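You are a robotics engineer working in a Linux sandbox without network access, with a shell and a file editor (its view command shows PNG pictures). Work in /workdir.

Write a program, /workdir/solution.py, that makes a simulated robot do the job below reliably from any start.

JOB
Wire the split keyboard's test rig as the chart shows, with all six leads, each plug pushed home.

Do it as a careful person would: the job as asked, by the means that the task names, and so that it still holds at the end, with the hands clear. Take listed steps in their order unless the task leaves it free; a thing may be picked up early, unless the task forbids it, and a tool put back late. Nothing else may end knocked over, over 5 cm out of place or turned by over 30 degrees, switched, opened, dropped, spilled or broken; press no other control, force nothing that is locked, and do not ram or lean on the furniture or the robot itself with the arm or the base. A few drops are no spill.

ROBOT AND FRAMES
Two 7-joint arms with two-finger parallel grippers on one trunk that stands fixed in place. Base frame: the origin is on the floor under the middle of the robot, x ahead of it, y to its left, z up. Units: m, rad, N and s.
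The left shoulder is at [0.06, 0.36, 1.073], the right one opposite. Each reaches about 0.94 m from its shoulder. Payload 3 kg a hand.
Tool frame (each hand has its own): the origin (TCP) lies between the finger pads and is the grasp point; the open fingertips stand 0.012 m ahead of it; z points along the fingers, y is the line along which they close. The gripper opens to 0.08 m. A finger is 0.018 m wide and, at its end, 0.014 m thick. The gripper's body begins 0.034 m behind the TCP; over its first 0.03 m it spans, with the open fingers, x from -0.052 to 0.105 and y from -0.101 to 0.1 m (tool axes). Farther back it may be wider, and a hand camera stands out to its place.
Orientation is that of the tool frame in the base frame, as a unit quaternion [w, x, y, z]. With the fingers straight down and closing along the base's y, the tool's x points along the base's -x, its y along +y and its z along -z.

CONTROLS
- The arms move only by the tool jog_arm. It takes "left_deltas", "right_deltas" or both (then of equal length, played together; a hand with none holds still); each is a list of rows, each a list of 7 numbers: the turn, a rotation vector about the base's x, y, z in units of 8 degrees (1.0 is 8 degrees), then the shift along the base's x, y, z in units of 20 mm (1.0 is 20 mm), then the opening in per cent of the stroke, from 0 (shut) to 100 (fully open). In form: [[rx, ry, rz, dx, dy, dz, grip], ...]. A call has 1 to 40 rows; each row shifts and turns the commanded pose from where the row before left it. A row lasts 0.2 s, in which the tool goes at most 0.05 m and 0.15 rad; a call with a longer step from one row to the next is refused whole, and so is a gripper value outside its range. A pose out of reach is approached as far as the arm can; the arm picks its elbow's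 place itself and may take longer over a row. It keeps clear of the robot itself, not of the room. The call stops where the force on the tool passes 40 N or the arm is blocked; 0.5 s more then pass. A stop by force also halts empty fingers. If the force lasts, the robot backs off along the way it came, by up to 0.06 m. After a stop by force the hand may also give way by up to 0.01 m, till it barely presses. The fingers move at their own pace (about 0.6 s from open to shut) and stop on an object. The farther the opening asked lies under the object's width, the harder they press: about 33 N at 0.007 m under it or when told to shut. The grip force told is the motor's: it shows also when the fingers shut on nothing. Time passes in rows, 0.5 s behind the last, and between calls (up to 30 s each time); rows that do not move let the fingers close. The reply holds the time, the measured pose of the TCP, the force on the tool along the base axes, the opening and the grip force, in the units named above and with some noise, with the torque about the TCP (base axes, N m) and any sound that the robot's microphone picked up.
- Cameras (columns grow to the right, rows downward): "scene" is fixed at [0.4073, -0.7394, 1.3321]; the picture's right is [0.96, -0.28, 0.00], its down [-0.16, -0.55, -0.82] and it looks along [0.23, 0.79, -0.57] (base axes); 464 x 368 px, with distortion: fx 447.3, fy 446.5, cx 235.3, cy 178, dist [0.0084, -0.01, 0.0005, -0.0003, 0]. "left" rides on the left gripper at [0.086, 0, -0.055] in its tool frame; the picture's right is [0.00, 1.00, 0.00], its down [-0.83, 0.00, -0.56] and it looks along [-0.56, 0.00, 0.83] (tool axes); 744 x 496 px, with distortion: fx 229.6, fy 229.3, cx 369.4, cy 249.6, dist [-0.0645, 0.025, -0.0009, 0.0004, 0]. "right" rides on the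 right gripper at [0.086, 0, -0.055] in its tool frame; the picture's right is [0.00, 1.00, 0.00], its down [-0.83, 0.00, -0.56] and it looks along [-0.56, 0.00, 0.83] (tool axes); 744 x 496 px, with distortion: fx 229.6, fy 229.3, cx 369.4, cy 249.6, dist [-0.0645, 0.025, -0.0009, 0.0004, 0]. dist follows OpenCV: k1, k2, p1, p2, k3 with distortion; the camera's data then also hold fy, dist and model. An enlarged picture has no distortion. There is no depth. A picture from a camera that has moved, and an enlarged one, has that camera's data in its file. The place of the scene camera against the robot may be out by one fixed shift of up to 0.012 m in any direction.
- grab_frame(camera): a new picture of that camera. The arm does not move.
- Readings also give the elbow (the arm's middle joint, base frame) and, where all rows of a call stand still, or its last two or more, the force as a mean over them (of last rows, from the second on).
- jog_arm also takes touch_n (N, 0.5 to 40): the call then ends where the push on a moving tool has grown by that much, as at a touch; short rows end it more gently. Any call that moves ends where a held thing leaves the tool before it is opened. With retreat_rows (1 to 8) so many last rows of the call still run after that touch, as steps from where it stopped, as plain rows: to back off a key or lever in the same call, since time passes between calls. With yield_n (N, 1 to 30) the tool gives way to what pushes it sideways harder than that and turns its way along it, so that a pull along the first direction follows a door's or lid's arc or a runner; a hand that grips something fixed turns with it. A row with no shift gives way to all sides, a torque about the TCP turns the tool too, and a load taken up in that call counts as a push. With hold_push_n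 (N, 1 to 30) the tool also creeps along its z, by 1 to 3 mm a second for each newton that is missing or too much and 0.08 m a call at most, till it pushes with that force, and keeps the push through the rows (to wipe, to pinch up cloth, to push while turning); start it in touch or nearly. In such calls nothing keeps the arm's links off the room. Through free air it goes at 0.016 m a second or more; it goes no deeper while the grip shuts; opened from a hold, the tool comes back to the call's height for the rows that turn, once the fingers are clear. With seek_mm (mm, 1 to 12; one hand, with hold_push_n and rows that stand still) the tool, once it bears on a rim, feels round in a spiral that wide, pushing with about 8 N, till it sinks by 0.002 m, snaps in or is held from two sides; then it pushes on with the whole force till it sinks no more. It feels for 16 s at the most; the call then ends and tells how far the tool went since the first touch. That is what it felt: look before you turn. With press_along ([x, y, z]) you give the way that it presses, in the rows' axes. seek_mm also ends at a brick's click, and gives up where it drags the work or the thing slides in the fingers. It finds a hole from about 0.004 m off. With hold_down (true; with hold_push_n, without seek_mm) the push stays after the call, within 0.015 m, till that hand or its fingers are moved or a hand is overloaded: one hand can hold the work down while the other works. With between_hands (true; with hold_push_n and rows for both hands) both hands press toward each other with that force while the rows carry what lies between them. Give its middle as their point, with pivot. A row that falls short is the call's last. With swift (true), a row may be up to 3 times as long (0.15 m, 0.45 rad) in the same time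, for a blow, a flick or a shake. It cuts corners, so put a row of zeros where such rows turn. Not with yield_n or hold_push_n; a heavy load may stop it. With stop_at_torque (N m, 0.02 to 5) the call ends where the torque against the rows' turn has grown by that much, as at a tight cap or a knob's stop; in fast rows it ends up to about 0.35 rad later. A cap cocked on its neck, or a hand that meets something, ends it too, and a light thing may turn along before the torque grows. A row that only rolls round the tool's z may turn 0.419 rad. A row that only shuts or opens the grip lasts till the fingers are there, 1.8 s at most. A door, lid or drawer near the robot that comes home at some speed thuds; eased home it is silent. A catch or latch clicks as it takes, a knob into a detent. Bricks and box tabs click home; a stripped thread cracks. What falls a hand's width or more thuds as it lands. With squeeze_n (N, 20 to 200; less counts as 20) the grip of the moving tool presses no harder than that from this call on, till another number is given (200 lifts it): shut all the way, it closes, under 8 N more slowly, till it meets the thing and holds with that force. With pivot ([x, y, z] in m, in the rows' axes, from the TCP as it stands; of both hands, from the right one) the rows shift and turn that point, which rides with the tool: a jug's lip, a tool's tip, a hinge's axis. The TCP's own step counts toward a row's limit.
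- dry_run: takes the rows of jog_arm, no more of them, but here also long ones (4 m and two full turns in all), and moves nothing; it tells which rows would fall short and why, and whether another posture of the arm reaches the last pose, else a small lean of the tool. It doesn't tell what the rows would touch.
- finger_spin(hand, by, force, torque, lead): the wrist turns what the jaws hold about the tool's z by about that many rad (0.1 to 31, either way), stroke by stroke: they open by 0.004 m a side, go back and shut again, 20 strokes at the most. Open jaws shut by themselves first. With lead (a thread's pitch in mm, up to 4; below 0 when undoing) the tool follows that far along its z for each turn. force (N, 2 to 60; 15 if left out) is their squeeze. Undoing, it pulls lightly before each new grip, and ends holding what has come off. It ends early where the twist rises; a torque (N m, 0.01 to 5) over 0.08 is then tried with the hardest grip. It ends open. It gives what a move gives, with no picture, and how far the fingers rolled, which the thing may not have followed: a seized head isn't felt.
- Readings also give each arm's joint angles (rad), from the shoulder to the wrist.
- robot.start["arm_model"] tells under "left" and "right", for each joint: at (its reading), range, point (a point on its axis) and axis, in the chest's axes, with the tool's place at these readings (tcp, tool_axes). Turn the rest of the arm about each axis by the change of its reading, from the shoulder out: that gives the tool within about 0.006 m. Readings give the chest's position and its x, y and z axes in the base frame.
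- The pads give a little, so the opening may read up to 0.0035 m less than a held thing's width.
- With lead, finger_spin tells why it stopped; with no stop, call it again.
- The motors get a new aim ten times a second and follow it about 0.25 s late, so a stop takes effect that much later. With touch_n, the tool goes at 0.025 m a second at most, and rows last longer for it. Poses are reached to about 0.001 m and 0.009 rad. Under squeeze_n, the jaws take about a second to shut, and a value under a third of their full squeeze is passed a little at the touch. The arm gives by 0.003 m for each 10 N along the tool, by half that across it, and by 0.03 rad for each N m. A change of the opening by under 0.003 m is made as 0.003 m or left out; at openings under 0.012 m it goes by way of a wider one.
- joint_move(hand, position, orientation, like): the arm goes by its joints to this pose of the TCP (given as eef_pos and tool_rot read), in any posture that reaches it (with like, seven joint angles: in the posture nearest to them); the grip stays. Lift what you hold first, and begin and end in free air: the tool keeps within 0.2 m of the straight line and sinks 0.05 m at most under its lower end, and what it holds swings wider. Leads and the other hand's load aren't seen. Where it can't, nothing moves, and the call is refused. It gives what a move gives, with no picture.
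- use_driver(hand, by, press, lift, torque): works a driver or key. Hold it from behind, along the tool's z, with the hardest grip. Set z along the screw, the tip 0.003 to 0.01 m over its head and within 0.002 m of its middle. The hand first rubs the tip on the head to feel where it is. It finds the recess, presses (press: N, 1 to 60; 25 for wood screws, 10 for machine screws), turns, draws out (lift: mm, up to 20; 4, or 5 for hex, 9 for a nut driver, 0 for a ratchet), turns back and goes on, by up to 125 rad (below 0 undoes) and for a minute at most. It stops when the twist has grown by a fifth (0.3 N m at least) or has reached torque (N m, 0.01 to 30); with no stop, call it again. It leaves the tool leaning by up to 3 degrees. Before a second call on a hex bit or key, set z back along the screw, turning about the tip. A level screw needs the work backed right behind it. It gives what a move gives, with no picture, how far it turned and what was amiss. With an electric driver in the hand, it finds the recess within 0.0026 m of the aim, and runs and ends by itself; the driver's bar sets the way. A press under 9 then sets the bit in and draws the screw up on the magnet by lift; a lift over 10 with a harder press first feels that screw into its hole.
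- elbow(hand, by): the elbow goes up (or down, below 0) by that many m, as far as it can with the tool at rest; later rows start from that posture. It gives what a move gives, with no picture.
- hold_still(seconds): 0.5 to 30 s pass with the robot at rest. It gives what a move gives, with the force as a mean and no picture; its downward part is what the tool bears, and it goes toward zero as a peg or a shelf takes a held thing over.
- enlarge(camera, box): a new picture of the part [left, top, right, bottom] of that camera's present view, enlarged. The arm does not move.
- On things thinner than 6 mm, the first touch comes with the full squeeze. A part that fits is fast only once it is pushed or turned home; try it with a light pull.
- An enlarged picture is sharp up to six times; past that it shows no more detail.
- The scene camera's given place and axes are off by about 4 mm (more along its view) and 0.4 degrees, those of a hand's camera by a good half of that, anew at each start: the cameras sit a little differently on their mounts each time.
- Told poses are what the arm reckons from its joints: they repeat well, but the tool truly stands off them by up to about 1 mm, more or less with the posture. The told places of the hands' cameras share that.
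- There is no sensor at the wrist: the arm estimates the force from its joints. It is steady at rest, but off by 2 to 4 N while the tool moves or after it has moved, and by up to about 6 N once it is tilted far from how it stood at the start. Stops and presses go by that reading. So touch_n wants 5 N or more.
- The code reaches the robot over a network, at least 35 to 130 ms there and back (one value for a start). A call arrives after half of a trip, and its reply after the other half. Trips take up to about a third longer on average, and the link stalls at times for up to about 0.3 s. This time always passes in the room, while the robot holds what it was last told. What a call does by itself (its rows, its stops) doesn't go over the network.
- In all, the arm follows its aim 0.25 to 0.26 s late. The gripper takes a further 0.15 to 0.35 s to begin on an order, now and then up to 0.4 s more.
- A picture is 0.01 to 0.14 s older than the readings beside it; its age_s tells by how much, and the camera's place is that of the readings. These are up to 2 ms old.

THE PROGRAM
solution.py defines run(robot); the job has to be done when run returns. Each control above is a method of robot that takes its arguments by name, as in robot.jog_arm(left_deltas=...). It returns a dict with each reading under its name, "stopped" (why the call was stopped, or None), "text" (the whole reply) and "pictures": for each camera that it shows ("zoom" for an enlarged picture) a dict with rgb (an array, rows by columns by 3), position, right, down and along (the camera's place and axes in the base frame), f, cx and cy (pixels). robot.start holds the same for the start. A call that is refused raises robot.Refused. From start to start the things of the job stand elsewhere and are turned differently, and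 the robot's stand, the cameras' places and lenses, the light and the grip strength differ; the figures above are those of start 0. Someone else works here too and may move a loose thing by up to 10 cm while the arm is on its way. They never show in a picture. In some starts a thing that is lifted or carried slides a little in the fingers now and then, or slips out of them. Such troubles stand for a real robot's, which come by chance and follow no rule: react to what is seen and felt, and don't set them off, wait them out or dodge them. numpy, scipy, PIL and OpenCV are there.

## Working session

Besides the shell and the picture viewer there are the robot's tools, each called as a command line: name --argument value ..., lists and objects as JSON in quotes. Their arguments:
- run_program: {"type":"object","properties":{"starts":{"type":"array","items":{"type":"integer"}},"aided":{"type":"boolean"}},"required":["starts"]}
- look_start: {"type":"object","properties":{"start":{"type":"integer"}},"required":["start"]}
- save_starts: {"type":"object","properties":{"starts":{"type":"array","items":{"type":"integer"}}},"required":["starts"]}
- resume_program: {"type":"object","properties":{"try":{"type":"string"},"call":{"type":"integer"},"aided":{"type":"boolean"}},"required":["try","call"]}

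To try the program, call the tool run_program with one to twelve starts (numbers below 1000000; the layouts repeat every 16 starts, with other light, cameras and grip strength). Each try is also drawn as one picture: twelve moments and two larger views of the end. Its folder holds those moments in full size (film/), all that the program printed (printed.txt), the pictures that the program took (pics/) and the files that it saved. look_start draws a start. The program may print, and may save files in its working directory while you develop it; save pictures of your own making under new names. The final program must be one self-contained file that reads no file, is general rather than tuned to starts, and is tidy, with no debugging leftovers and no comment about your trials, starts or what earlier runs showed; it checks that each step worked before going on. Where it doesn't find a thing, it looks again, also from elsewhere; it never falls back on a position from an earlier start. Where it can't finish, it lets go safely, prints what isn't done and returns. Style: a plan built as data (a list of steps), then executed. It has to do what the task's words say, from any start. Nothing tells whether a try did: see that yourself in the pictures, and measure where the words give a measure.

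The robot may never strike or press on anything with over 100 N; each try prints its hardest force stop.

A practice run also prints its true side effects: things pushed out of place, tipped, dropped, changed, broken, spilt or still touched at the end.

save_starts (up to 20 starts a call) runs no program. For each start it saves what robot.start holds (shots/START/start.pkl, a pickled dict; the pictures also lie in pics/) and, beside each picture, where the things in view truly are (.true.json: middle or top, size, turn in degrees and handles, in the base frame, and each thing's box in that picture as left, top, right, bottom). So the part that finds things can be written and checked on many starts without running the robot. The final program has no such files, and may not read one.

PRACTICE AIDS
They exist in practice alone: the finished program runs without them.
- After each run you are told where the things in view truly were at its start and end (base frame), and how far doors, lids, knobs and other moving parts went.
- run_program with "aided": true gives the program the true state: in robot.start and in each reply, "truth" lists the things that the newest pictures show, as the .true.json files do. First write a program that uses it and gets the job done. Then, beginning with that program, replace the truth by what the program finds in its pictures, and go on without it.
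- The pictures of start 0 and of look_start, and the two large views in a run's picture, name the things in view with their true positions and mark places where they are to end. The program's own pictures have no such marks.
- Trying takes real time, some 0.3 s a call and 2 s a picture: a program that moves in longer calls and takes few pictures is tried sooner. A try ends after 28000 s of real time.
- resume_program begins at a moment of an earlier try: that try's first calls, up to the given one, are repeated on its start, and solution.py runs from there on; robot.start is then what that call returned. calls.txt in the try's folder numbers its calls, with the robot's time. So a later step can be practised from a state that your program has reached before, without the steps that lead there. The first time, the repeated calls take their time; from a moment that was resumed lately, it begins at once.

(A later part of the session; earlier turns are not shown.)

```bash
cd /workdir; wc -l src/*.py; cat src/a_geometry.py src/b_vision.py
```

```text
   60 src/a_geometry.py
  173 src/b_vision.py
  173 src/c_plugs.py
  307 src/d_arm.py
   58 src/e_survey.py
  251 src/f_pick.py
  102 src/g_insert.py
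   52 src/h_plan.py
 1176 total
"""Wires the split keyboard's test rig: six leads, twelve plugs, each pushed home."""
from collections import namedtuple
from dataclasses import dataclass
from functools import lru_cache

import cv2
import numpy as np
from scipy.optimize import least_squares
from scipy.spatial import ConvexHull
from scipy.spatial.transform import Rotation

X, Y, Z = np.eye(3)
HANDS = ("left", "right")
SIDE = {"left": 1, "right": -1}


# ---------------------------------------------------------------- geometry

def unit(v):
    return v / np.linalg.norm(v, axis=-1, keepdims=True)


def turn(axis, degrees):
    return Rotation.from_rotvec(np.radians(degrees) * axis).as_matrix()


def turn_between(a, b):
    """The rotation vector that takes attitude a to attitude b."""
    return Rotation.from_matrix(b @ np.swapaxes(a, -1, -2)).as_rotvec()


def attitude(azimuth, tilt, roll=0.0):
    """Fingers down, rolled about themselves, then tilted towards the azimuth (degrees)."""
    return turn(Z, azimuth) @ turn(Y, -tilt) @ turn(Z, roll) @ np.diag([-1.0, 1.0, -1.0])


def heading(v):
    return np.degrees(np.arctan2(v[1], v[0]))


def wrap(degrees):
    return (degrees + 180) % 360 - 180


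def at_height(p, z):
    return np.array([p[0], p[1], z])


# ---------------------------------------------------------------- the rig

SOCKETS = {   # by ring colour, from left to right
    "red": ("left POWER", "tester POWER L", "tester POWER R", "right POWER"),
    "yellow": ("left SCAN", "tester SCAN L", "tester SCAN R", "right SCAN"),
    "white": ("left USB", "tester USB"),
    "blue": ("left LINK", "right LINK"),
}
FRONT_ROW = ("left POWER", "left SCAN", "left USB", "left LINK", "tester SCAN L", "tester USB",
             "tester SCAN R", "right LINK", "right SCAN", "right POWER")


# ---------------------------------------------------------------- pictures

MAT_TINT = np.array([0.885, 1.0, 0.935], np.float32)   # the bench mat under white light
RING_RADIUS = 0.0096
RING_LOOK = {   # the mix of channels that sets a ring off from its box, and its hole's half sizes
    "red": ((1, -1, 0), (0.0036, 0.0036)),
    "yellow": ((0.5, 0.5, -1), (0.0022, 0.0022)),
    "blue": ((-1, 0, 1), (0.0022, 0.0022)),
    "white": ((0.33, 0.33, 0.33), (0.0026, 0.0064)),
}
CIRCLE = np.array([[np.cos(a), np.sin(a), 0] for a in np.arange(24) * np.pi / 12])


def ramp(value, low, high):
    return np.clip((value - low) / (high - low), 0, 1)


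class View:
    """A hand camera's picture, with the camera's place and with colours relative to the mat."""

    def __init__(self, picture, hand, tool_axes, mount=np.zeros(6), mat=None):
        self.hand, self.tool_axes, self.rgb = hand, tool_axes, picture["rgb"]
        self.told_place = np.array(picture["position"], float)
        self.told_axes = np.array([picture[k] for k in ("right", "down", "along")], float).T
        self.focal = np.array([picture["f"], picture.get("fy", picture["f"])], float)
        self.centre = np.array([picture["cx"], picture["cy"]], float)
        dist = picture.get("dist")
        self.dist = np.zeros(5) if dist is None else np.array(dist, float)
        self.mat, self.maps = mat, {}
        self.remount(mount)

    def remount(self, mount):
        """Corrects the camera's place by a shift and a turn, both in tool axes."""
        self.place = self.told_place + self.tool_axes @ mount[:3]
        self.axes = Rotation.from_rotvec(self.tool_axes @ mount[3:]).as_matrix() @ self.told_axes

    def project(self, points):
        p = (np.asarray(points) - self.place) @ self.axes
        depth = np.maximum(p[..., 2], 1e-3)
        x, y = p[..., 0] / depth, p[..., 1] / depth
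        k1, k2, p1, p2, k3 = self.dist
        r = np.minimum(x * x + y * y, 9.0)
        gain = 1 + r * (k1 + r * (k2 + r * k3))
        bent = np.stack([x * gain + 2 * p1 * x * y + p2 * (r + 2 * x * x),
                         y * gain + p1 * (r + 2 * y * y) + 2 * p2 * x * y], -1)
        return self.centre + self.focal * bent

    def shows(self, points, border=0):
        uv = self.project(points)
        return ((uv >= border) & (uv <= np.array(self.rgb.shape[1::-1]) - 1 - border)).all(-1)

    def sample(self, image, points):
        """The image's values where the points are seen."""
        uv = np.clip(self.project(points), -9, 9999).astype(np.float32).reshape(-1, 2)
        rows = np.resize(uv, (len(uv) // 1000 + 1, 1000, 2))
        values = cv2.remap(image, rows, None, cv2.INTER_LINEAR).reshape(-1, *image.shape[2:])
        return values[:len(uv)].reshape(points.shape[:-1] + image.shape[2:])

    def balanced(self):
        if "balanced" not in self.maps:
            smooth = cv2.GaussianBlur(self.rgb.astype(np.float32), (0, 0), 0.4 + self.focal[0] / 1200)
            self.maps["balanced"] = smooth * (MAT_TINT / self.mat).astype(np.float32)
        return self.maps["balanced"]

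    def tint(self, name):
        """For each pixel, how far it leans towards that lead's colour, and its brightness on a log scale."""
        if ("tint", name) not in self.maps:
            r, g, b = np.moveaxis(self.balanced(), -1, 0)
            level = np.maximum(np.maximum(r, g), b) + 0.25
            if name == "red":
                lean = r - g - 0.6 * np.maximum(g - b, 0)
            elif name == "yellow":
                lean = 1.3 * (np.minimum(r, g) - b)
            elif name == "blue":
                lean = b - (r + g) / 2 - 0.05 * level
            else:
                cast = np.maximum(np.ptp([r, g, b], axis=0) - 0.1 * level, 0) + 3 * np.maximum(g - (r + b) / 2, 0)
                lean = level * (0.12 + 0.4 * np.log(level)) - cast
            self.maps["tint", name] = np.dstack([lean / level, np.log(level - 0.15)]).astype(np.float32)
        return self.maps["tint", name]

    def colour(self, name):
        """For each pixel, from 0 to 1, how much it has that lead's colour."""
        if name not in self.maps:
            self.maps[name] = ramp(self.tint(name)[..., 0], 0.06, 0.28)
        return self.maps[name]


def level_grid(low, high, z, step):
    xs, ys = np.arange(low[0], high[0], step), np.arange(low[1], high[1], step)
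    return np.stack(np.meshgrid(xs, ys, [z], indexing="ij"), -1)[:, :, 0]


def mat_colour(view, low, high, z):
    """The colour that most of that part of the bench has."""
    grid = level_grid(low, high, z, 0.004)
    return np.median(view.sample(view.rgb, grid)[view.shows(grid)], axis=0)


def find_rings(view, colour, low, high, z, step=0.001):
    """The socket rings of one colour in a level rectangle, best first, as (likeness, centre)."""
    grid = level_grid(low, high, z, step)
    rgb = view.sample(view.balanced(), grid)
    weights, hole = RING_LOOK[colour]
    tint = rgb @ np.array(weights, np.float32)
    reach = int(0.0125 / step)
    x, y = np.mgrid[-reach:reach + 1, -reach:reach + 1] * step
    radius = np.hypot(x, y)
    slot = np.maximum(abs(x) - hole[0], abs(y) - hole[1]) if hole[0] != hole[1] else radius - hole[0]
    model = ((1 - ramp(radius - RING_RADIUS, -0.001, 0.001)) * ramp(slot, -0.001, 0.001)).astype(np.float32)
    likeness = np.nan_to_num(cv2.matchTemplate(tint, model, cv2.TM_CCOEFF_NORMED))
    peaks = (likeness > 0.72) & (likeness == cv2.dilate(likeness, np.ones((reach, reach), np.uint8)))
    found = []
    for i, j in zip(*np.nonzero(peaks[1:-1, 1:-1])):
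        patch = likeness[i:i + 3, j:j + 3].astype(float)
        shift = [(a - c) / (2 * (a - 2 * b + c) - 1e-9) for a, b, c in (patch[:, 1], patch[1])]
        centre = grid[i + 1 + reach, j + 1 + reach] + step * np.array(shift + [0])
        rim = view.sample(view.colour(colour), centre + 0.0078 * CIRCLE[None])[0]
        around = view.sample(view.balanced(), centre + 0.0122 * CIRCLE[None])[0]
        if np.sort(rim)[1] > 0.4 and np.median(around[:, 1]) < 1.25 * np.median(view.sample(
                view.balanced(), centre + 0.0078 * CIRCLE[None])[0].max(-1)) / 1.5:
            found.append((patch[1, 1], centre))
    return sorted(found, key=lambda ring: -ring[0])


def adjust(sightings, sockets, top):
    """Fits the sockets' places, their height and both cameras' mounts to (view, socket, pixel) sightings."""
    names = list(sockets)
    views = list({id(view): view for view, _, _ in sightings}.values())
    seen = [([names.index(name) for v, name, _ in sightings if v is view],
             np.array([uv for v, _, uv in sightings if v is view])) for view in views]

    def unpack(x):
        places = np.c_[x[13:].reshape(-1, 2), np.full(len(names), x[12])]
        return dict(zip(HANDS, x[:12].reshape(2, 6))), places

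    def misfit(x):
        mounts, places = unpack(x)
        parts = [x[:12] / np.tile([0.003] * 3 + [0.005] * 3, 2), [(x[12] - top) / 0.01]]
        for view, (index, pixels) in zip(views, seen):
            view.remount(mounts[view.hand])
            parts.append((view.project(places[index]) - pixels).ravel() / 0.5)
        return np.concatenate(parts)

    guess = np.r_[np.zeros(12), top, np.array([sockets[name][:2] for name in names]).ravel()]
    best = least_squares(misfit, guess, loss="soft_l1", x_scale=0.001, max_nfev=25)
    error = np.median(np.abs(misfit(best.x)[13:])) * 0.5
    mounts, places = unpack(best.x)
    return mounts, dict(zip(names, places)), error


def identify(views, low, high, top):
    """Names the rings that the views agree on. Returns the sockets and their sightings, or None."""
    sockets, sightings = {}, []
    for colour, names in SOCKETS.items():
        groups = []
        for view in views:
            for likeness, centre in find_rings(view, colour, low, high, top):
                group = next((g for g in groups if np.linalg.norm(g[0][2] - centre) < 0.014), None)
                if group is None:
                    groups.append(group := [])
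                group.append((likeness, view, centre))
        groups = sorted((g for g in groups if len(g) > 1), key=lambda g: -sum(r[0] for r in g))[:len(names)]
        if len(groups) < len(names):
            return None
        for name, group in zip(names, sorted(groups, key=lambda g: -g[0][2][1])):
            sockets[name] = np.median([centre for _, _, centre in group], axis=0)
            sightings += [(view, name, view.project(centre)) for _, view, centre in group]
    row = np.array([sockets[name] for name in FRONT_ROW])
    in_order = np.all(np.diff(row[:, 1]) < -0.025) and np.ptp(row[:, 0]) < 0.06
    return (sockets, sightings) if in_order else None
```

```bash
cd /workdir; cat src/c_plugs.py
```

```text
# ---------------------------------------------------------------- plugs

Shape = namedtuple("Shape", "pin body wide thin")   # lengths of pin and body, the body's half sizes
SHAPES = {
    "red": Shape(0.009, 0.026, 0.006, 0.006),
    "yellow": Shape(0.014, 0.025, 0.0055, 0.0055),
    "blue": Shape(0.014, 0.025, 0.0055, 0.0055),
    "white": Shape(0.009, 0.026, 0.008, 0.0045),
}
RELIEF = 0.011   # the sleeve between body and cord


@dataclass
class Plug:
    colour: str
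    place: np.ndarray    # the middle of the body
    axes: np.ndarray     # columns: towards the pin, across the wide side, across the thin side
    quality: float = 0.0

    @property
    def shape(self):
        return SHAPES[self.colour]

    @property
    def along(self):
        return self.axes[:, 0]

    @property
    def is_round(self):
        return self.shape.wide == self.shape.thin

    @property
    def tip(self):
        return self.place + self.along * (self.shape.body / 2 + self.shape.pin)

    def moved(self, shift, axes):
        return Plug(self.colour, shift + axes @ self.place, axes @ self.axes, self.quality)


def plug_axes(azimuth, pitch, roll=0.0):
    """Axes of a plug that points at the azimuth and by the pitch downwards (degrees; arrays allowed)."""
    angles = np.stack(np.broadcast_arrays(azimuth, pitch, roll), -1)
    return Rotation.from_euler("ZYX", angles, degrees=True).as_matrix()


def plug_likeness(view, colour, places, alongs):
    """For many guessed plugs: how well the colour fills body and relief and stays out of their surround."""
    shape = SHAPES[colour]
    half, edge = shape.body / 2, shape.wide + 0.003
    inside = [(a, b) for a in np.linspace(-half + 0.002, half - 0.002, 5) for b in (-0.0034, 0, 0.0034)]
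    inside += [(-half - a, 0) for a in (0.003, 0.006, 0.009, 0.012, 0.016)]
    outside = [(a, b) for a in np.linspace(-half, half, 4) for b in (-edge, edge)]
    outside += [(-half - a, b) for a in (0.007, 0.012) for b in (-0.006, 0.006)]
    outside += [(half + 0.006, b) for b in (-0.004, 0, 0.004)] if colour != "white" else \
        [(half + 0.014, b) for b in (-0.003, 0, 0.003)]
    spots = np.array(inside + outside)
    weights = np.r_[np.full(len(inside), 1 / len(inside)), np.full(len(outside), -1 / len(outside))]
    across = unit(np.cross(alongs, places - view.place) + 1e-9)
    points = places[:, None] + spots[:, :1] * alongs[:, None] + spots[:, 1:] * across[:, None]
    return view.sample(view.colour(colour), points) @ weights


def spot_plugs(view, colour, low, high, z):
    """Plugs that seem to lie level at that height in a rectangle, best first."""
    grid = level_grid(low, high, z, 0.001)
    thickness = cv2.distanceTransform((view.sample(view.colour(colour), grid) > 0.5).astype(np.uint8),
                                      cv2.DIST_L2, 3)
    thick = (thickness > 3.2) & (cv2.dilate(thickness, np.ones((21, 21), np.uint8)) < 17)
    places = grid[::2, ::2][thick[::2, ::2]]
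    if not len(places):
        return []
    axes = plug_axes(np.arange(0, 360, 10), 0)
    scores = plug_likeness(view, colour, np.repeat(places, len(axes), 0),
                           np.tile(axes[:, :, 0], (len(places), 1))).reshape(len(places), -1)
    plugs = []
    for k in np.argsort(-scores.max(1)):
        if scores[k].max() < 0.55:
            break
        plug = Plug(colour, places[k], axes[scores[k].argmax()], scores[k].max())
        if all(np.linalg.norm(((plug.place - p.place) @ p.axes / [0.028, 0.010, 1])) > 1 for p in plugs):
            plugs.append(plug)
    return plugs


@lru_cache
def plug_edges(colour, flanks):
    """Short pieces of the edges of body and relief: their middles, their spans and the normals of their two faces."""
    _, body, wide, thin = SHAPES[colour]
    disc = CIRCLE[::2, [2, 0, 1]] * 1.015
    if wide == thin:
        rings = [(body / 2, disc * wide), (0.0011 - body / 2, disc * wide), (-body / 2, disc * (wide - 0.0011))]
    else:
        section = np.array([[0, a * wide, b * thin] for a in (-1, 1) for b in (-1, 1)])
        rings = [(end * (body / 2 - 0.0002), section - 0.0002 * np.sign(section)) for end in (-1, 1)]
    pieces = []
    for part in (rings, [(-body / 2, disc * 0.0039), (-body / 2 - RELIEF, disc * 0.0025)]):
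        corners = np.concatenate([ring + x * X for x, ring in part])
        hull = ConvexHull(corners)
        for face, k in np.ndindex(hull.neighbors.shape):
            normal, other = hull.equations[[face, hull.neighbors[face, k]], :3]
            start, end = corners[np.delete(hull.simplices[face], k)]
            if face < hull.neighbors[face, k] and normal @ other < 0.999 and (flanks or abs(end - start)[0] < 0.02):
                count = int(np.linalg.norm(end - start) / 0.0045) + 1
                span = (end - start) / count * np.sign(np.cross(normal, other) @ (end - start))
                pieces += [(start + (n + 0.5) / count * (end - start), span, normal, other) for n in range(count)]
    return np.array(pieces, np.float32).transpose(1, 0, 2)


def edge_support(view, colour, flanks, places, axes, reach):
    """For many guessed poses: the lengths of the edges in sight, and how much of them the picture bears out."""
    middles, spans, normals, others = plug_edges(colour, flanks)
    sights = middles - np.einsum("ni,nij->nj", view.place - places, axes).astype(np.float32)[:, None]
    facing, other_facing = (sights * normals).sum(-1) < 0, (sights * others).sum(-1) < 0
    crease = facing & other_facing & ((normals * others).sum(-1) < 0.8) & (reach < 0.0008)
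    under_cord = middles[:, 0] < 0.001 - SHAPES[colour].body / 2 - RELIEF
    guess, piece = np.nonzero((facing != other_facing) & ~under_cord | crease)
    facing, crease = facing[guess, piece], crease[guess, piece]
    across = np.cross(spans[piece], unit(sights[guess, piece])) * np.where(facing, -1, 1)[:, None]
    points = places[guess] + np.einsum("nij,nj->ni", axes[guess], middles[piece])
    inner = crease | (np.linalg.norm(middles[piece, 1:], axis=1) < 0.0042)
    lengths = np.linalg.norm(across, axis=1) * np.where(inner, 0.4, 1)
    outward = reach * np.einsum("nij,nj->ni", axes[guess], unit(across + 1e-9))
    inside, outside = (view.sample(view.tint(colour), points + side * outward) for side in (-1, 1))
    step = inside - outside
    shading = ramp(abs(step[:, 1]), 0.03 + 100 * reach, 0.15 + 200 * reach) * (reach < 0.0008) * np.where(inner, 1, 0.4)
    support = np.maximum(shading, ramp(step[:, 0], 0.02, 0.2)) * ramp(inside[:, 0], -0.06, 0.04)
    return np.bincount(guess, lengths, len(places)), np.bincount(guess, lengths * support, len(places))


def fit_plug(views, colour, flanks, pose, low, high, reach, cost):
    """The plug whose edges best fit the views. pose turns rows of numbers between low and high into places and axes."""
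    dice = np.random.default_rng(0)
    trials = dice.uniform(low, high, (12000, len(low))) * dice.choice([1, 1, 0.3], (12000, 1))
    for reach in np.geomspace(reach, 0.00025, 12):
        places, axes = pose(trials)
        lengths, borne = np.mean([edge_support(view, colour, flanks, places, axes, reach) for view in views], axis=0)
        best = trials[np.argsort(abs(trials) @ cost - (borne - 0.3 * lengths))[:60]]
        a, b, c = best[dice.integers(0, len(best), (3, 800))]
        noise = dice.normal(0, 20 * reach, a.shape) * np.subtract(high, low) * dice.choice([0.3, 0.3, 1, 1, 8], a.shape)
        trials = np.r_[best, np.clip(a + dice.uniform(0, 0.8, (800, 1)) ** 2 * (b - c) + noise, low, high)]
    places, axes = pose(np.median(best[:9], axis=0)[None])
    quality = min(borne[0] / lengths[0] for lengths, borne in
                  (edge_support(view, colour, flanks, places, axes, 0.0004) for view in views))
    return Plug(colour, places[0], axes[0], quality)


def measure_lying(views, guess):
    """The plug's full pose from two or more views; the guess has to be about right as seen from the first."""
    sight = unit(guess.place - views[0].place)
    ways = np.array([guess.along, np.cross(Z, guess.along), sight / sight[2]])

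    def pose(trials):
        return guess.place + trials[:, :3] @ ways, plug_axes(heading(guess.along) + trials[:, 3], *trials[:, 4:].T)

    roll = 0 if guess.is_round else 100
    return fit_plug(views, guess.colour, True, pose, [-0.01, -0.003, -0.003, -25, -25, -roll],
                    [0.01, 0.003, 0.04, 25, 75, roll], 0.003, np.zeros(6))


def measure_held(view, held, place, axes):
    """The plug's pose in the tool frame, from a picture of the fingers and the pose it last had."""
    half = held.shape.body / 2
    rear = held.place - half * held.along
    sight = unit(rear - (view.place - place) @ axes)
    ways = np.array([sight, Y, unit(np.cross(sight, Y))])

    def pose(trials):
        turned = Rotation.from_euler("YZ", trials[:, 3:], degrees=True).as_matrix() @ held.axes
        return place + (rear + trials[:, :3] @ ways + half * turned[:, :, 0]) @ axes.T, axes @ turned

    span = np.array([0.02, 0.002, 0.009, 35, 2])
    plug = fit_plug([view], held.colour, False, pose, -span, span, 0.0007, np.array([4, 0, 2, 4, 1]) / 1000 / span)
    return plug.moved(-axes.T @ place, axes.T)
```

```bash
cd /workdir; cat src/d_arm.py src/e_survey.py
```

```text
# ---------------------------------------------------------------- arms

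STROKE = 0.08
UPRIGHT = [np.array([0.3, 0.6, 0.0, 1.9, 0.0, 0.9, roll]) for roll in (1.2, -0.8, -2.8)]
WRIST_OVER = [np.array([0.5 - 0.5 * swivel, 0.9, swivel, 1.7, -2.4, 0.6, -0.3]) for swivel in (0.0, -0.5, -1.0)]


class Setback(Exception):
    """Something did not work out; the step may be tried afresh."""


class Refusal(Setback):
    """The robot refused a call, and nothing moved."""


def block(xs, ys, zs, spacing=0.012):
    ticks = [np.linspace(a, b, max(2, int(abs(b - a) / spacing) + 1)) for a, b in (xs, ys, zs)]
    points = np.stack(np.meshgrid(*ticks, indexing="ij"), -1).reshape(-1, 3)
    return points[np.any([np.isin(points[:, k], ends) for k, ends in enumerate((xs, ys, zs))], axis=0)]


HAND_BODY = np.concatenate([
    block((-0.016, 0.016), (-0.100, 0.100), (-0.035, -0.045)),            # palm
    block((-0.024, 0.024), (-0.102, 0.102), (-0.055, -0.100), 0.02),
    block((-0.052, -0.029), (-0.018, 0.018), (-0.044, -0.082)),           # box opposite the camera
    [[x, 0, -0.044] for x in np.arange(-0.049, -0.03, 0.003)],
    [[x, y, z] for x, z in ((0.093, -0.050), (0.107, -0.069), (0.075, -0.059), (0.088, -0.082), (0.055, -0.075))
     for y in (-0.014, 0, 0.014)],                                        # camera
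    *[CIRCLE[::2] * 0.044 + [0, 0, z] for z in (-0.111, -0.15)]])         # wrist


def finger_corners(gap):
    """Points on the two fingers in the tool frame, one array for each."""
    finger = np.array([[x, gap / 2 + share * thick, z] for z, thick in ((0.012, 0.014), (-0.007, 0.015), (-0.021, 0.020),
                                                                       (-0.035, 0.026))
                       for x in (-0.009, 0, 0.009) for share in (0, 0.5, 1)])
    return finger, finger * [1, -1, 1]


def box_distance(points, boxes):
    """For each set of points, how far it stays out of all boxes (low and high corners)."""
    points = points[..., None, :].astype(np.float32)
    return np.maximum(boxes[:, 0] - points, points - boxes[:, 1]).max(-1).min((-1, -2))


class Kinematics:
    def __init__(self, start, hand):
        model = start["arm_model"][hand]
        chest, origin = np.array(start["chest axes"], float), np.array(start["chest position"], float)
        self.zero, self.range = np.array(model["at"], float), np.array(model["range"], float)
        self.points = np.array(model["point"]) @ chest + origin
        self.axes = unit(np.array(model["axis"]) @ chest)
        self.tcp = np.array(model["tcp"]) @ chest + origin
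        self.tool = Rotation.from_matrix((np.array(model["tool_axes"]) @ chest).T).as_matrix()
        self.cross = np.cross(np.eye(3), self.axes[:, None])

    def forward(self, joints):
        """For rows of joint angles: the tool's places and axes, and the joints' points and axes."""
        spin, shift = np.tile(np.eye(3), (len(joints), 1, 1)), np.zeros((len(joints), 3))
        points, axes = [], []
        for k, angle in enumerate((joints - self.zero).T[:, :, None, None]):
            points.append(spin @ self.points[k] + shift)
            axes.append(spin @ self.axes[k])
            spin = spin @ (np.eye(3) + np.sin(angle) * self.cross[k] + (1 - np.cos(angle)) * self.cross[k] @ self.cross[k])
            shift = points[k] - spin @ self.points[k]
        return spin @ self.tcp + shift, spin @ self.tool, np.stack(points, 1), np.stack(axes, 1)

    def inverse(self, places, tools, seeds):
        """Joint angles near the seeds for rows of poses, and a strain for each: infinite where out of reach."""
        joints, low, high = np.array(seeds, float), self.range[:, 0] + 0.06, self.range[:, 1] - 0.06
        low[3] = 0.6
        for n in range(45):
            place, tool, points, axes = self.forward(joints)
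            error = np.c_[places - place, 0.3 * turn_between(tool, tools)]
            if n == 44 or (n > 15 and abs(error).max() < 2e-4):
                break
            ease = np.clip(np.minimum(joints - low, high - joints) / 0.3, 0.05, 1)
            jacobian = np.concatenate([np.cross(axes, place[:, None] - points), 0.3 * axes], 2).transpose(0, 2, 1)
            wish = (n < 15) * (0.1 * (seeds - joints) + 0.15 * (1 - ease) * np.sign(low + high - 2 * joints))
            weighted = (jacobian * ease[:, None]).transpose(0, 2, 1)
            rest = error[..., None] - jacobian @ wish[..., None]
            step = wish + (weighted @ np.linalg.solve(jacobian @ weighted + 3e-4 * np.eye(6), rest))[..., 0]
            joints = np.clip(joints + step / np.maximum(1, abs(step).max(1, keepdims=True) / 0.5), low, high)
        tight = 1 - np.clip(np.minimum(joints - low, high - joints) / 0.4, 0, 1)
        strain = (tight ** 2).sum(1) + 0.15 * joints[:, 2] ** 2 + 0.5 * np.maximum(joints[:, 2], 0) ** 2
        return joints, np.where(abs(error).max(1) < 5e-4, strain, np.inf)

    def bulges(self, joints):
        """The middles of balls that wrap the wrist and the forearm."""
        place, tool, points, axes = self.forward(joints)
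        wrist, elbow = points[:, 5], points[:, 3]
        return np.stack([place - 0.2 * tool[:, :, 2], wrist + 0.04 * axes[:, 5], wrist - 0.04 * axes[:, 5],
                         0.7 * wrist + 0.3 * elbow, 0.35 * wrist + 0.65 * elbow, elbow], 1)


class Hand:
    """One arm with its gripper and camera."""

    def __init__(self, station, name):
        self.station, self.name = station, name
        self.kinematics = Kinematics(station.readings, name)
        self.opening = self.gap
        self.mount, self.mat = np.zeros(6), None
        self.held = None    # the plug between the fingers, in the tool frame

    def reading(self, key):
        return np.array(self.station.readings[f"{self.name}_{key}"], float)

    @property
    def place(self):
        return self.reading("eef_pos")

    @property
    def axes(self):
        return Rotation.from_quat(np.roll(self.reading("tool_rot"), -1)).as_matrix()

    @property
    def joints(self):
        return self.reading("joint angles")

    @property
    def gap(self):
        return float(self.reading("finger_gap"))

    def clearance(self, places, tools, joints=None, gap=None):
        """For rows of poses, the room (m) that is left beyond a safe margin."""
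        boxes, bench = self.station.obstacles(), self.station.bench
        fingers = np.concatenate(finger_corners(self.gap if gap is None else gap))
        body, fingers = (places[:, None] + part @ tools.transpose(0, 2, 1) for part in (HAND_BODY, fingers))
        room = [box_distance(body, boxes) - 0.0015, body[..., 2].min(1) - bench - 0.014,
                box_distance(fingers, boxes) - 0.001, fingers[..., 2].min(1) - bench + 0.004]
        if joints is not None:
            balls = self.kinematics.bulges(joints)
            room += [box_distance(balls, boxes) - 0.06, balls[..., 2].min(1) - bench - 0.07]
        return np.min(room, axis=0)

    def postures(self, places, tools, seeds, gap=None):
        """For rows of poses, the easiest joint angles and their strain: infinite where there are none that clear."""
        count = len(seeds)
        places, tools = np.repeat(places, count, 0), np.repeat(tools, count, 0)
        joints, strain = self.kinematics.inverse(places, tools, np.tile(seeds, (len(places) // count, 1)))
        found = np.isfinite(strain)
        if found.any():
            strain[found] += np.where(self.clearance(places[found], tools[found], joints[found], gap) > 0, 0, np.inf)
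        best = strain.reshape(-1, count).argmin(1) + np.arange(0, len(strain), count)
        return joints[best], strain[best]

    def reaches(self, place, axes, seeds, gap=None):
        return np.isfinite(self.postures(place[None], axes[None], seeds, gap)[1][0])

    def jog(self, *poses, pace=0.04, opening=None, **options):
        """Straight moves through (place, axes) poses, at one pace (m a row) or one each. Returns what stopped them."""
        self.opening = self.opening if opening is None else opening
        grip, rows = float(np.clip(100 * self.opening / STROKE, 0, 100)), []
        place, axes = self.place, self.axes
        poses = poses or [(place, axes)]
        for (next_place, next_axes), step in zip(poses, np.resize(pace, len(poses))):
            shift, spin = next_place - place, turn_between(axes, next_axes)
            count = int(max(np.linalg.norm(shift) / step, np.linalg.norm(spin) / 0.14)) + 1
            rows += [np.r_[spin / count / np.radians(8), shift / count / 0.02, grip].tolist()] * count
            place, axes = next_place, next_axes
        for first in range(0, len(rows), 40):
            stopped = self.station.call("jog_arm", **{f"{self.name}_deltas": rows[first:first + 40]}, **options)
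            if stopped:
                return stopped
        return None

    def glide(self, *poses, **options):
        """A jog through free air that has to arrive."""
        self.confirm(self.jog(*poses, **options), poses[-1][0])

    def move_joints(self, place, axes, joints):
        """One joint move; says whether the robot accepted it."""
        try:
            stopped = self.station.call("joint_move", hand=self.name, position=place.tolist(), like=joints.tolist(),
                                        orientation=np.roll(Rotation.from_matrix(axes).as_quat(), 1).tolist())
        except Refusal:
            return False
        self.confirm(stopped, place)
        return True

    def swing(self, place, axes, seeds):
        """A move by the joints: in two halves if it is refused whole, and higher up if the way is not clear."""
        start, start_axes = self.place, self.axes
        for rise in (0, 0.07, 0.15):
            height = max(start[2], place[2]) + rise
            begin, end = (at_height(start, height), at_height(place, height)) if rise else (start, place)
            (first,), (first_strain,) = self.postures(begin[None], start_axes[None], [self.joints])
            (last,), (last_strain,) = self.postures(end[None], axes[None], seeds)
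            if np.isinf(last_strain) or (rise and np.isinf(first_strain)):
                continue
            path = np.linspace(first if rise else self.joints, last, 17)[1:]
            places, tools = self.kinematics.forward(path)[:2]
            if self.clearance(places, tools, path).min() < 0.004:
                continue
            if rise:
                self.glide((begin, start_axes))
            if self.move_joints(end, axes, last) or \
                    self.move_joints(places[7], tools[7], path[7]) and self.move_joints(end, axes, last):
                if rise:
                    self.glide((place, axes))
                return
            start, start_axes = self.place, self.axes
        raise Setback(f"the {self.name} arm has no clear way")

    def go(self, place, axes, seeds, opening=None):
        """To a pose in free air: straight if the arm can keep its posture, else by the joints."""
        shares = np.linspace(0, 1, 9)[1:, None]
        places = self.place + shares * (place - self.place)
        tools = Rotation.from_rotvec(shares * turn_between(self.axes, axes)).as_matrix() @ self.axes
        joints, strain = self.postures(places, tools, [self.joints], opening)
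        same_wrist = (joints[-1, 4] > -1.2) == (seeds[0][4] > -1.2)
        if strain.max() < 1.0 and same_wrist and abs(np.diff(np.r_[[self.joints], joints], axis=0)).max() < 0.4:
            self.glide((place, axes), opening=opening)
            return
        self.swing(place, axes, seeds)
        if opening is not None and abs(opening - self.opening) > 0.001:
            self.jog(opening=opening)

    def confirm(self, stopped, place):
        if self.held and self.gap < 0.005:
            self.held = None
            raise Setback("the plug slipped out of the fingers")
        if stopped or np.linalg.norm(self.place - place) > 0.01:
            raise Setback(f"the {self.name} arm fell short: {stopped}")

    def picture(self, around=None, size=0.045):
        """The camera's whole view, or an enlargement of what lies within the size of the point."""
        self.station.settle()
        if around is None:
            picture = self.station.robot.grab_frame(camera=self.name)["pictures"][self.name]
        else:
            lens = self.lens()
            uv = lens.project(around + size * np.r_[np.eye(3), -np.eye(3)])
            limit = np.array(lens.rgb.shape[1::-1])
            low = np.clip(uv.min(0), 0, limit - 40)
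            high = np.clip(uv.max(0), low + 40, limit)
            box = [int(v) for v in np.r_[low, high]]
            picture = self.station.robot.enlarge(camera=self.name, box=box)["pictures"]["zoom"]
        return View(picture, self.name, self.axes, self.mount, self.mat)

    def lens(self):
        """The camera as it stands now, without a new picture."""
        start = self.station.robot.start
        picture = dict(start["pictures"][self.name])
        spin = self.axes @ Rotation.from_quat(np.roll(start[f"{self.name}_tool_rot"], -1)).as_matrix().T
        picture["position"] = self.place + spin @ (np.array(picture["position"]) - start[f"{self.name}_eef_pos"])
        picture.update({key: spin @ picture[key] for key in ("right", "down", "along")})
        return View(picture, self.name, self.axes, self.mount)


class Station:
    """The robot, and what it knows of the bench and the rig."""

    def __init__(self, robot):
        self.robot, self.readings = robot, robot.start
        self.hands = {name: Hand(self, name) for name in HANDS}
        self.sockets = {}       # name: the middle of its mouth
        self.filled = set()     # the sockets that hold their plug
        self.at_rest = True
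        self.top = 0.78         # the height of the rig's boxes, until it is measured

    @property
    def bench(self):
        return self.top - 0.04

    @property
    def middle(self):
        return self.sockets["tester USB"]

    def call(self, tool, **arguments):
        try:
            self.readings = getattr(self.robot, tool)(**arguments)
        except self.robot.Refused as refusal:
            raise Refusal(f"{tool} was refused: {refusal}") from refusal
        self.at_rest = tool == "hold_still"
        return self.readings["stopped"]

    def settle(self):
        if not self.at_rest:
            self.call("hold_still", seconds=0.5)

    def row(self, socket):
        """The front-row sockets of the box that has this socket, from left to right."""
        return np.array([self.sockets[name] for name in FRONT_ROW if name.split()[0] == socket.split()[0]])

    def obstacles(self):
        """Boxes (low and high corners) around the rig, the plugs in it and the furniture beside it."""
        if not self.sockets:
            return np.array([[[0.3, -1, 0], [2, 1, self.top + 0.03]]], np.float32)
        x, y, top = self.middle
        boxes = [((x + 0.13, y - 0.3, 0), (2, 2, top + 0.24)),                  # the charts
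                 ((x - 0.12, -2, 0), (2, y - 0.40, top + 0.20)),                # the cabinet
                 ((x, -2, 0), (2, y - 0.45, top + 0.35)),                       # what stands on it
                 ((x - 0.24, y + 0.315, 0), (x - 0.115, 2, top - 0.012)),       # the tray
                 ((x - 0.24, y + 0.345, 0), (2, 2, top - 0.012))]               # its neighbours
        for name in ("left", "tester", "right"):
            row = self.row(name)
            low, high = row.min(0), row.max(0)
            boxes.append(((low[0] - 0.019, low[1] - 0.026, 0), (2, high[1] + 0.026, top)))
            if name != "tester":
                boxes.append(((low[0] + 0.03, low[1] - 0.01, 0), (2, high[1] + 0.01, top + 0.016)))
        boxes += [(self.sockets[name] - [0.007, 0.008, 0], self.sockets[name] + [0.007, 0.008, 0.04])
                  for name in self.filled]
        return np.array(boxes, np.float32)


# ---------------------------------------------------------------- finding the rig

PARKED = np.array([0.37, 0.50, 0.97])


def park(hand):
    place = PARKED * [1, SIDE[hand.name], 1]
    if np.linalg.norm(hand.place - place) > 0.02:
        hand.go(place, attitude(-45 * SIDE[hand.name], 45), UPRIGHT, STROKE)


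def take_turn(station, name):
    """That hand, with the other one out of its way."""
    for hand in station.hands.values():
        if hand.name != name:
            park(hand)
    return station.hands[name]


def look_at_rig(station, centre, looks):
    """Pictures from both hands; a look is (ahead, outward, height, tilt, roll) from the centre."""
    views = []
    for name in HANDS:
        hand, side = take_turn(station, name), SIDE[name]
        for ahead, outward, height, tilt, roll in looks:
            hand.go(centre + [ahead, side * outward, height], attitude(0, tilt, side * roll),
                    WRIST_OVER if roll == 180 else UPRIGHT, STROKE)
            view = hand.picture()
            if hand.mat is None:
                view.mat = hand.mat = mat_colour(view, centre + [-0.2, -0.15, 0], centre + [-0.08, 0.15, 0], station.bench)
            views.append(view)
    return views


def survey(station):
    """Finds the twelve sockets and calibrates the hand cameras on them."""
    centre, views, found = np.array([0.74, 0.0, station.top]), [], None
    low, high = centre - [0.16, 0.45, 0], centre + [0.2, 0.45, 0]
    for ahead, outward, roll in ((-0.07, 0.05, 0), (-0.04, 0.10, 25), (-0.10, 0.0, -25)):
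        views += look_at_rig(station, centre, [(ahead, outward, 0.19, 10, roll), (ahead, outward + 0.1, 0.17, 20, roll)])
        found = identify(views, low, high, station.top)
        if found:
            break
    if not found:
        raise Setback("the rig's sockets were not found")
    station.sockets = found[0]
    for outward in (0.08, 0.11, 0.05):
        views = look_at_rig(station, station.middle, [(-0.07, outward, 0.12, 10, -50), (-0.07, outward, 0.12, 10, 60),
                                                      (-0.07, 0.02, 0.08, 70, 180)]) + views
        found = identify(views, station.middle - [0.05, 0.28, 0], station.middle + [0.08, 0.28, 0], station.top)
        if found:
            mounts, sockets, error = adjust(found[1], found[0], station.top)
            if error < 0.4:
                station.sockets, station.top = sockets, sockets["tester USB"][2]
                for name, hand in station.hands.items():
                    hand.mount = mounts[name]
                return
    raise Setback("the rig's sockets could not be measured")
```

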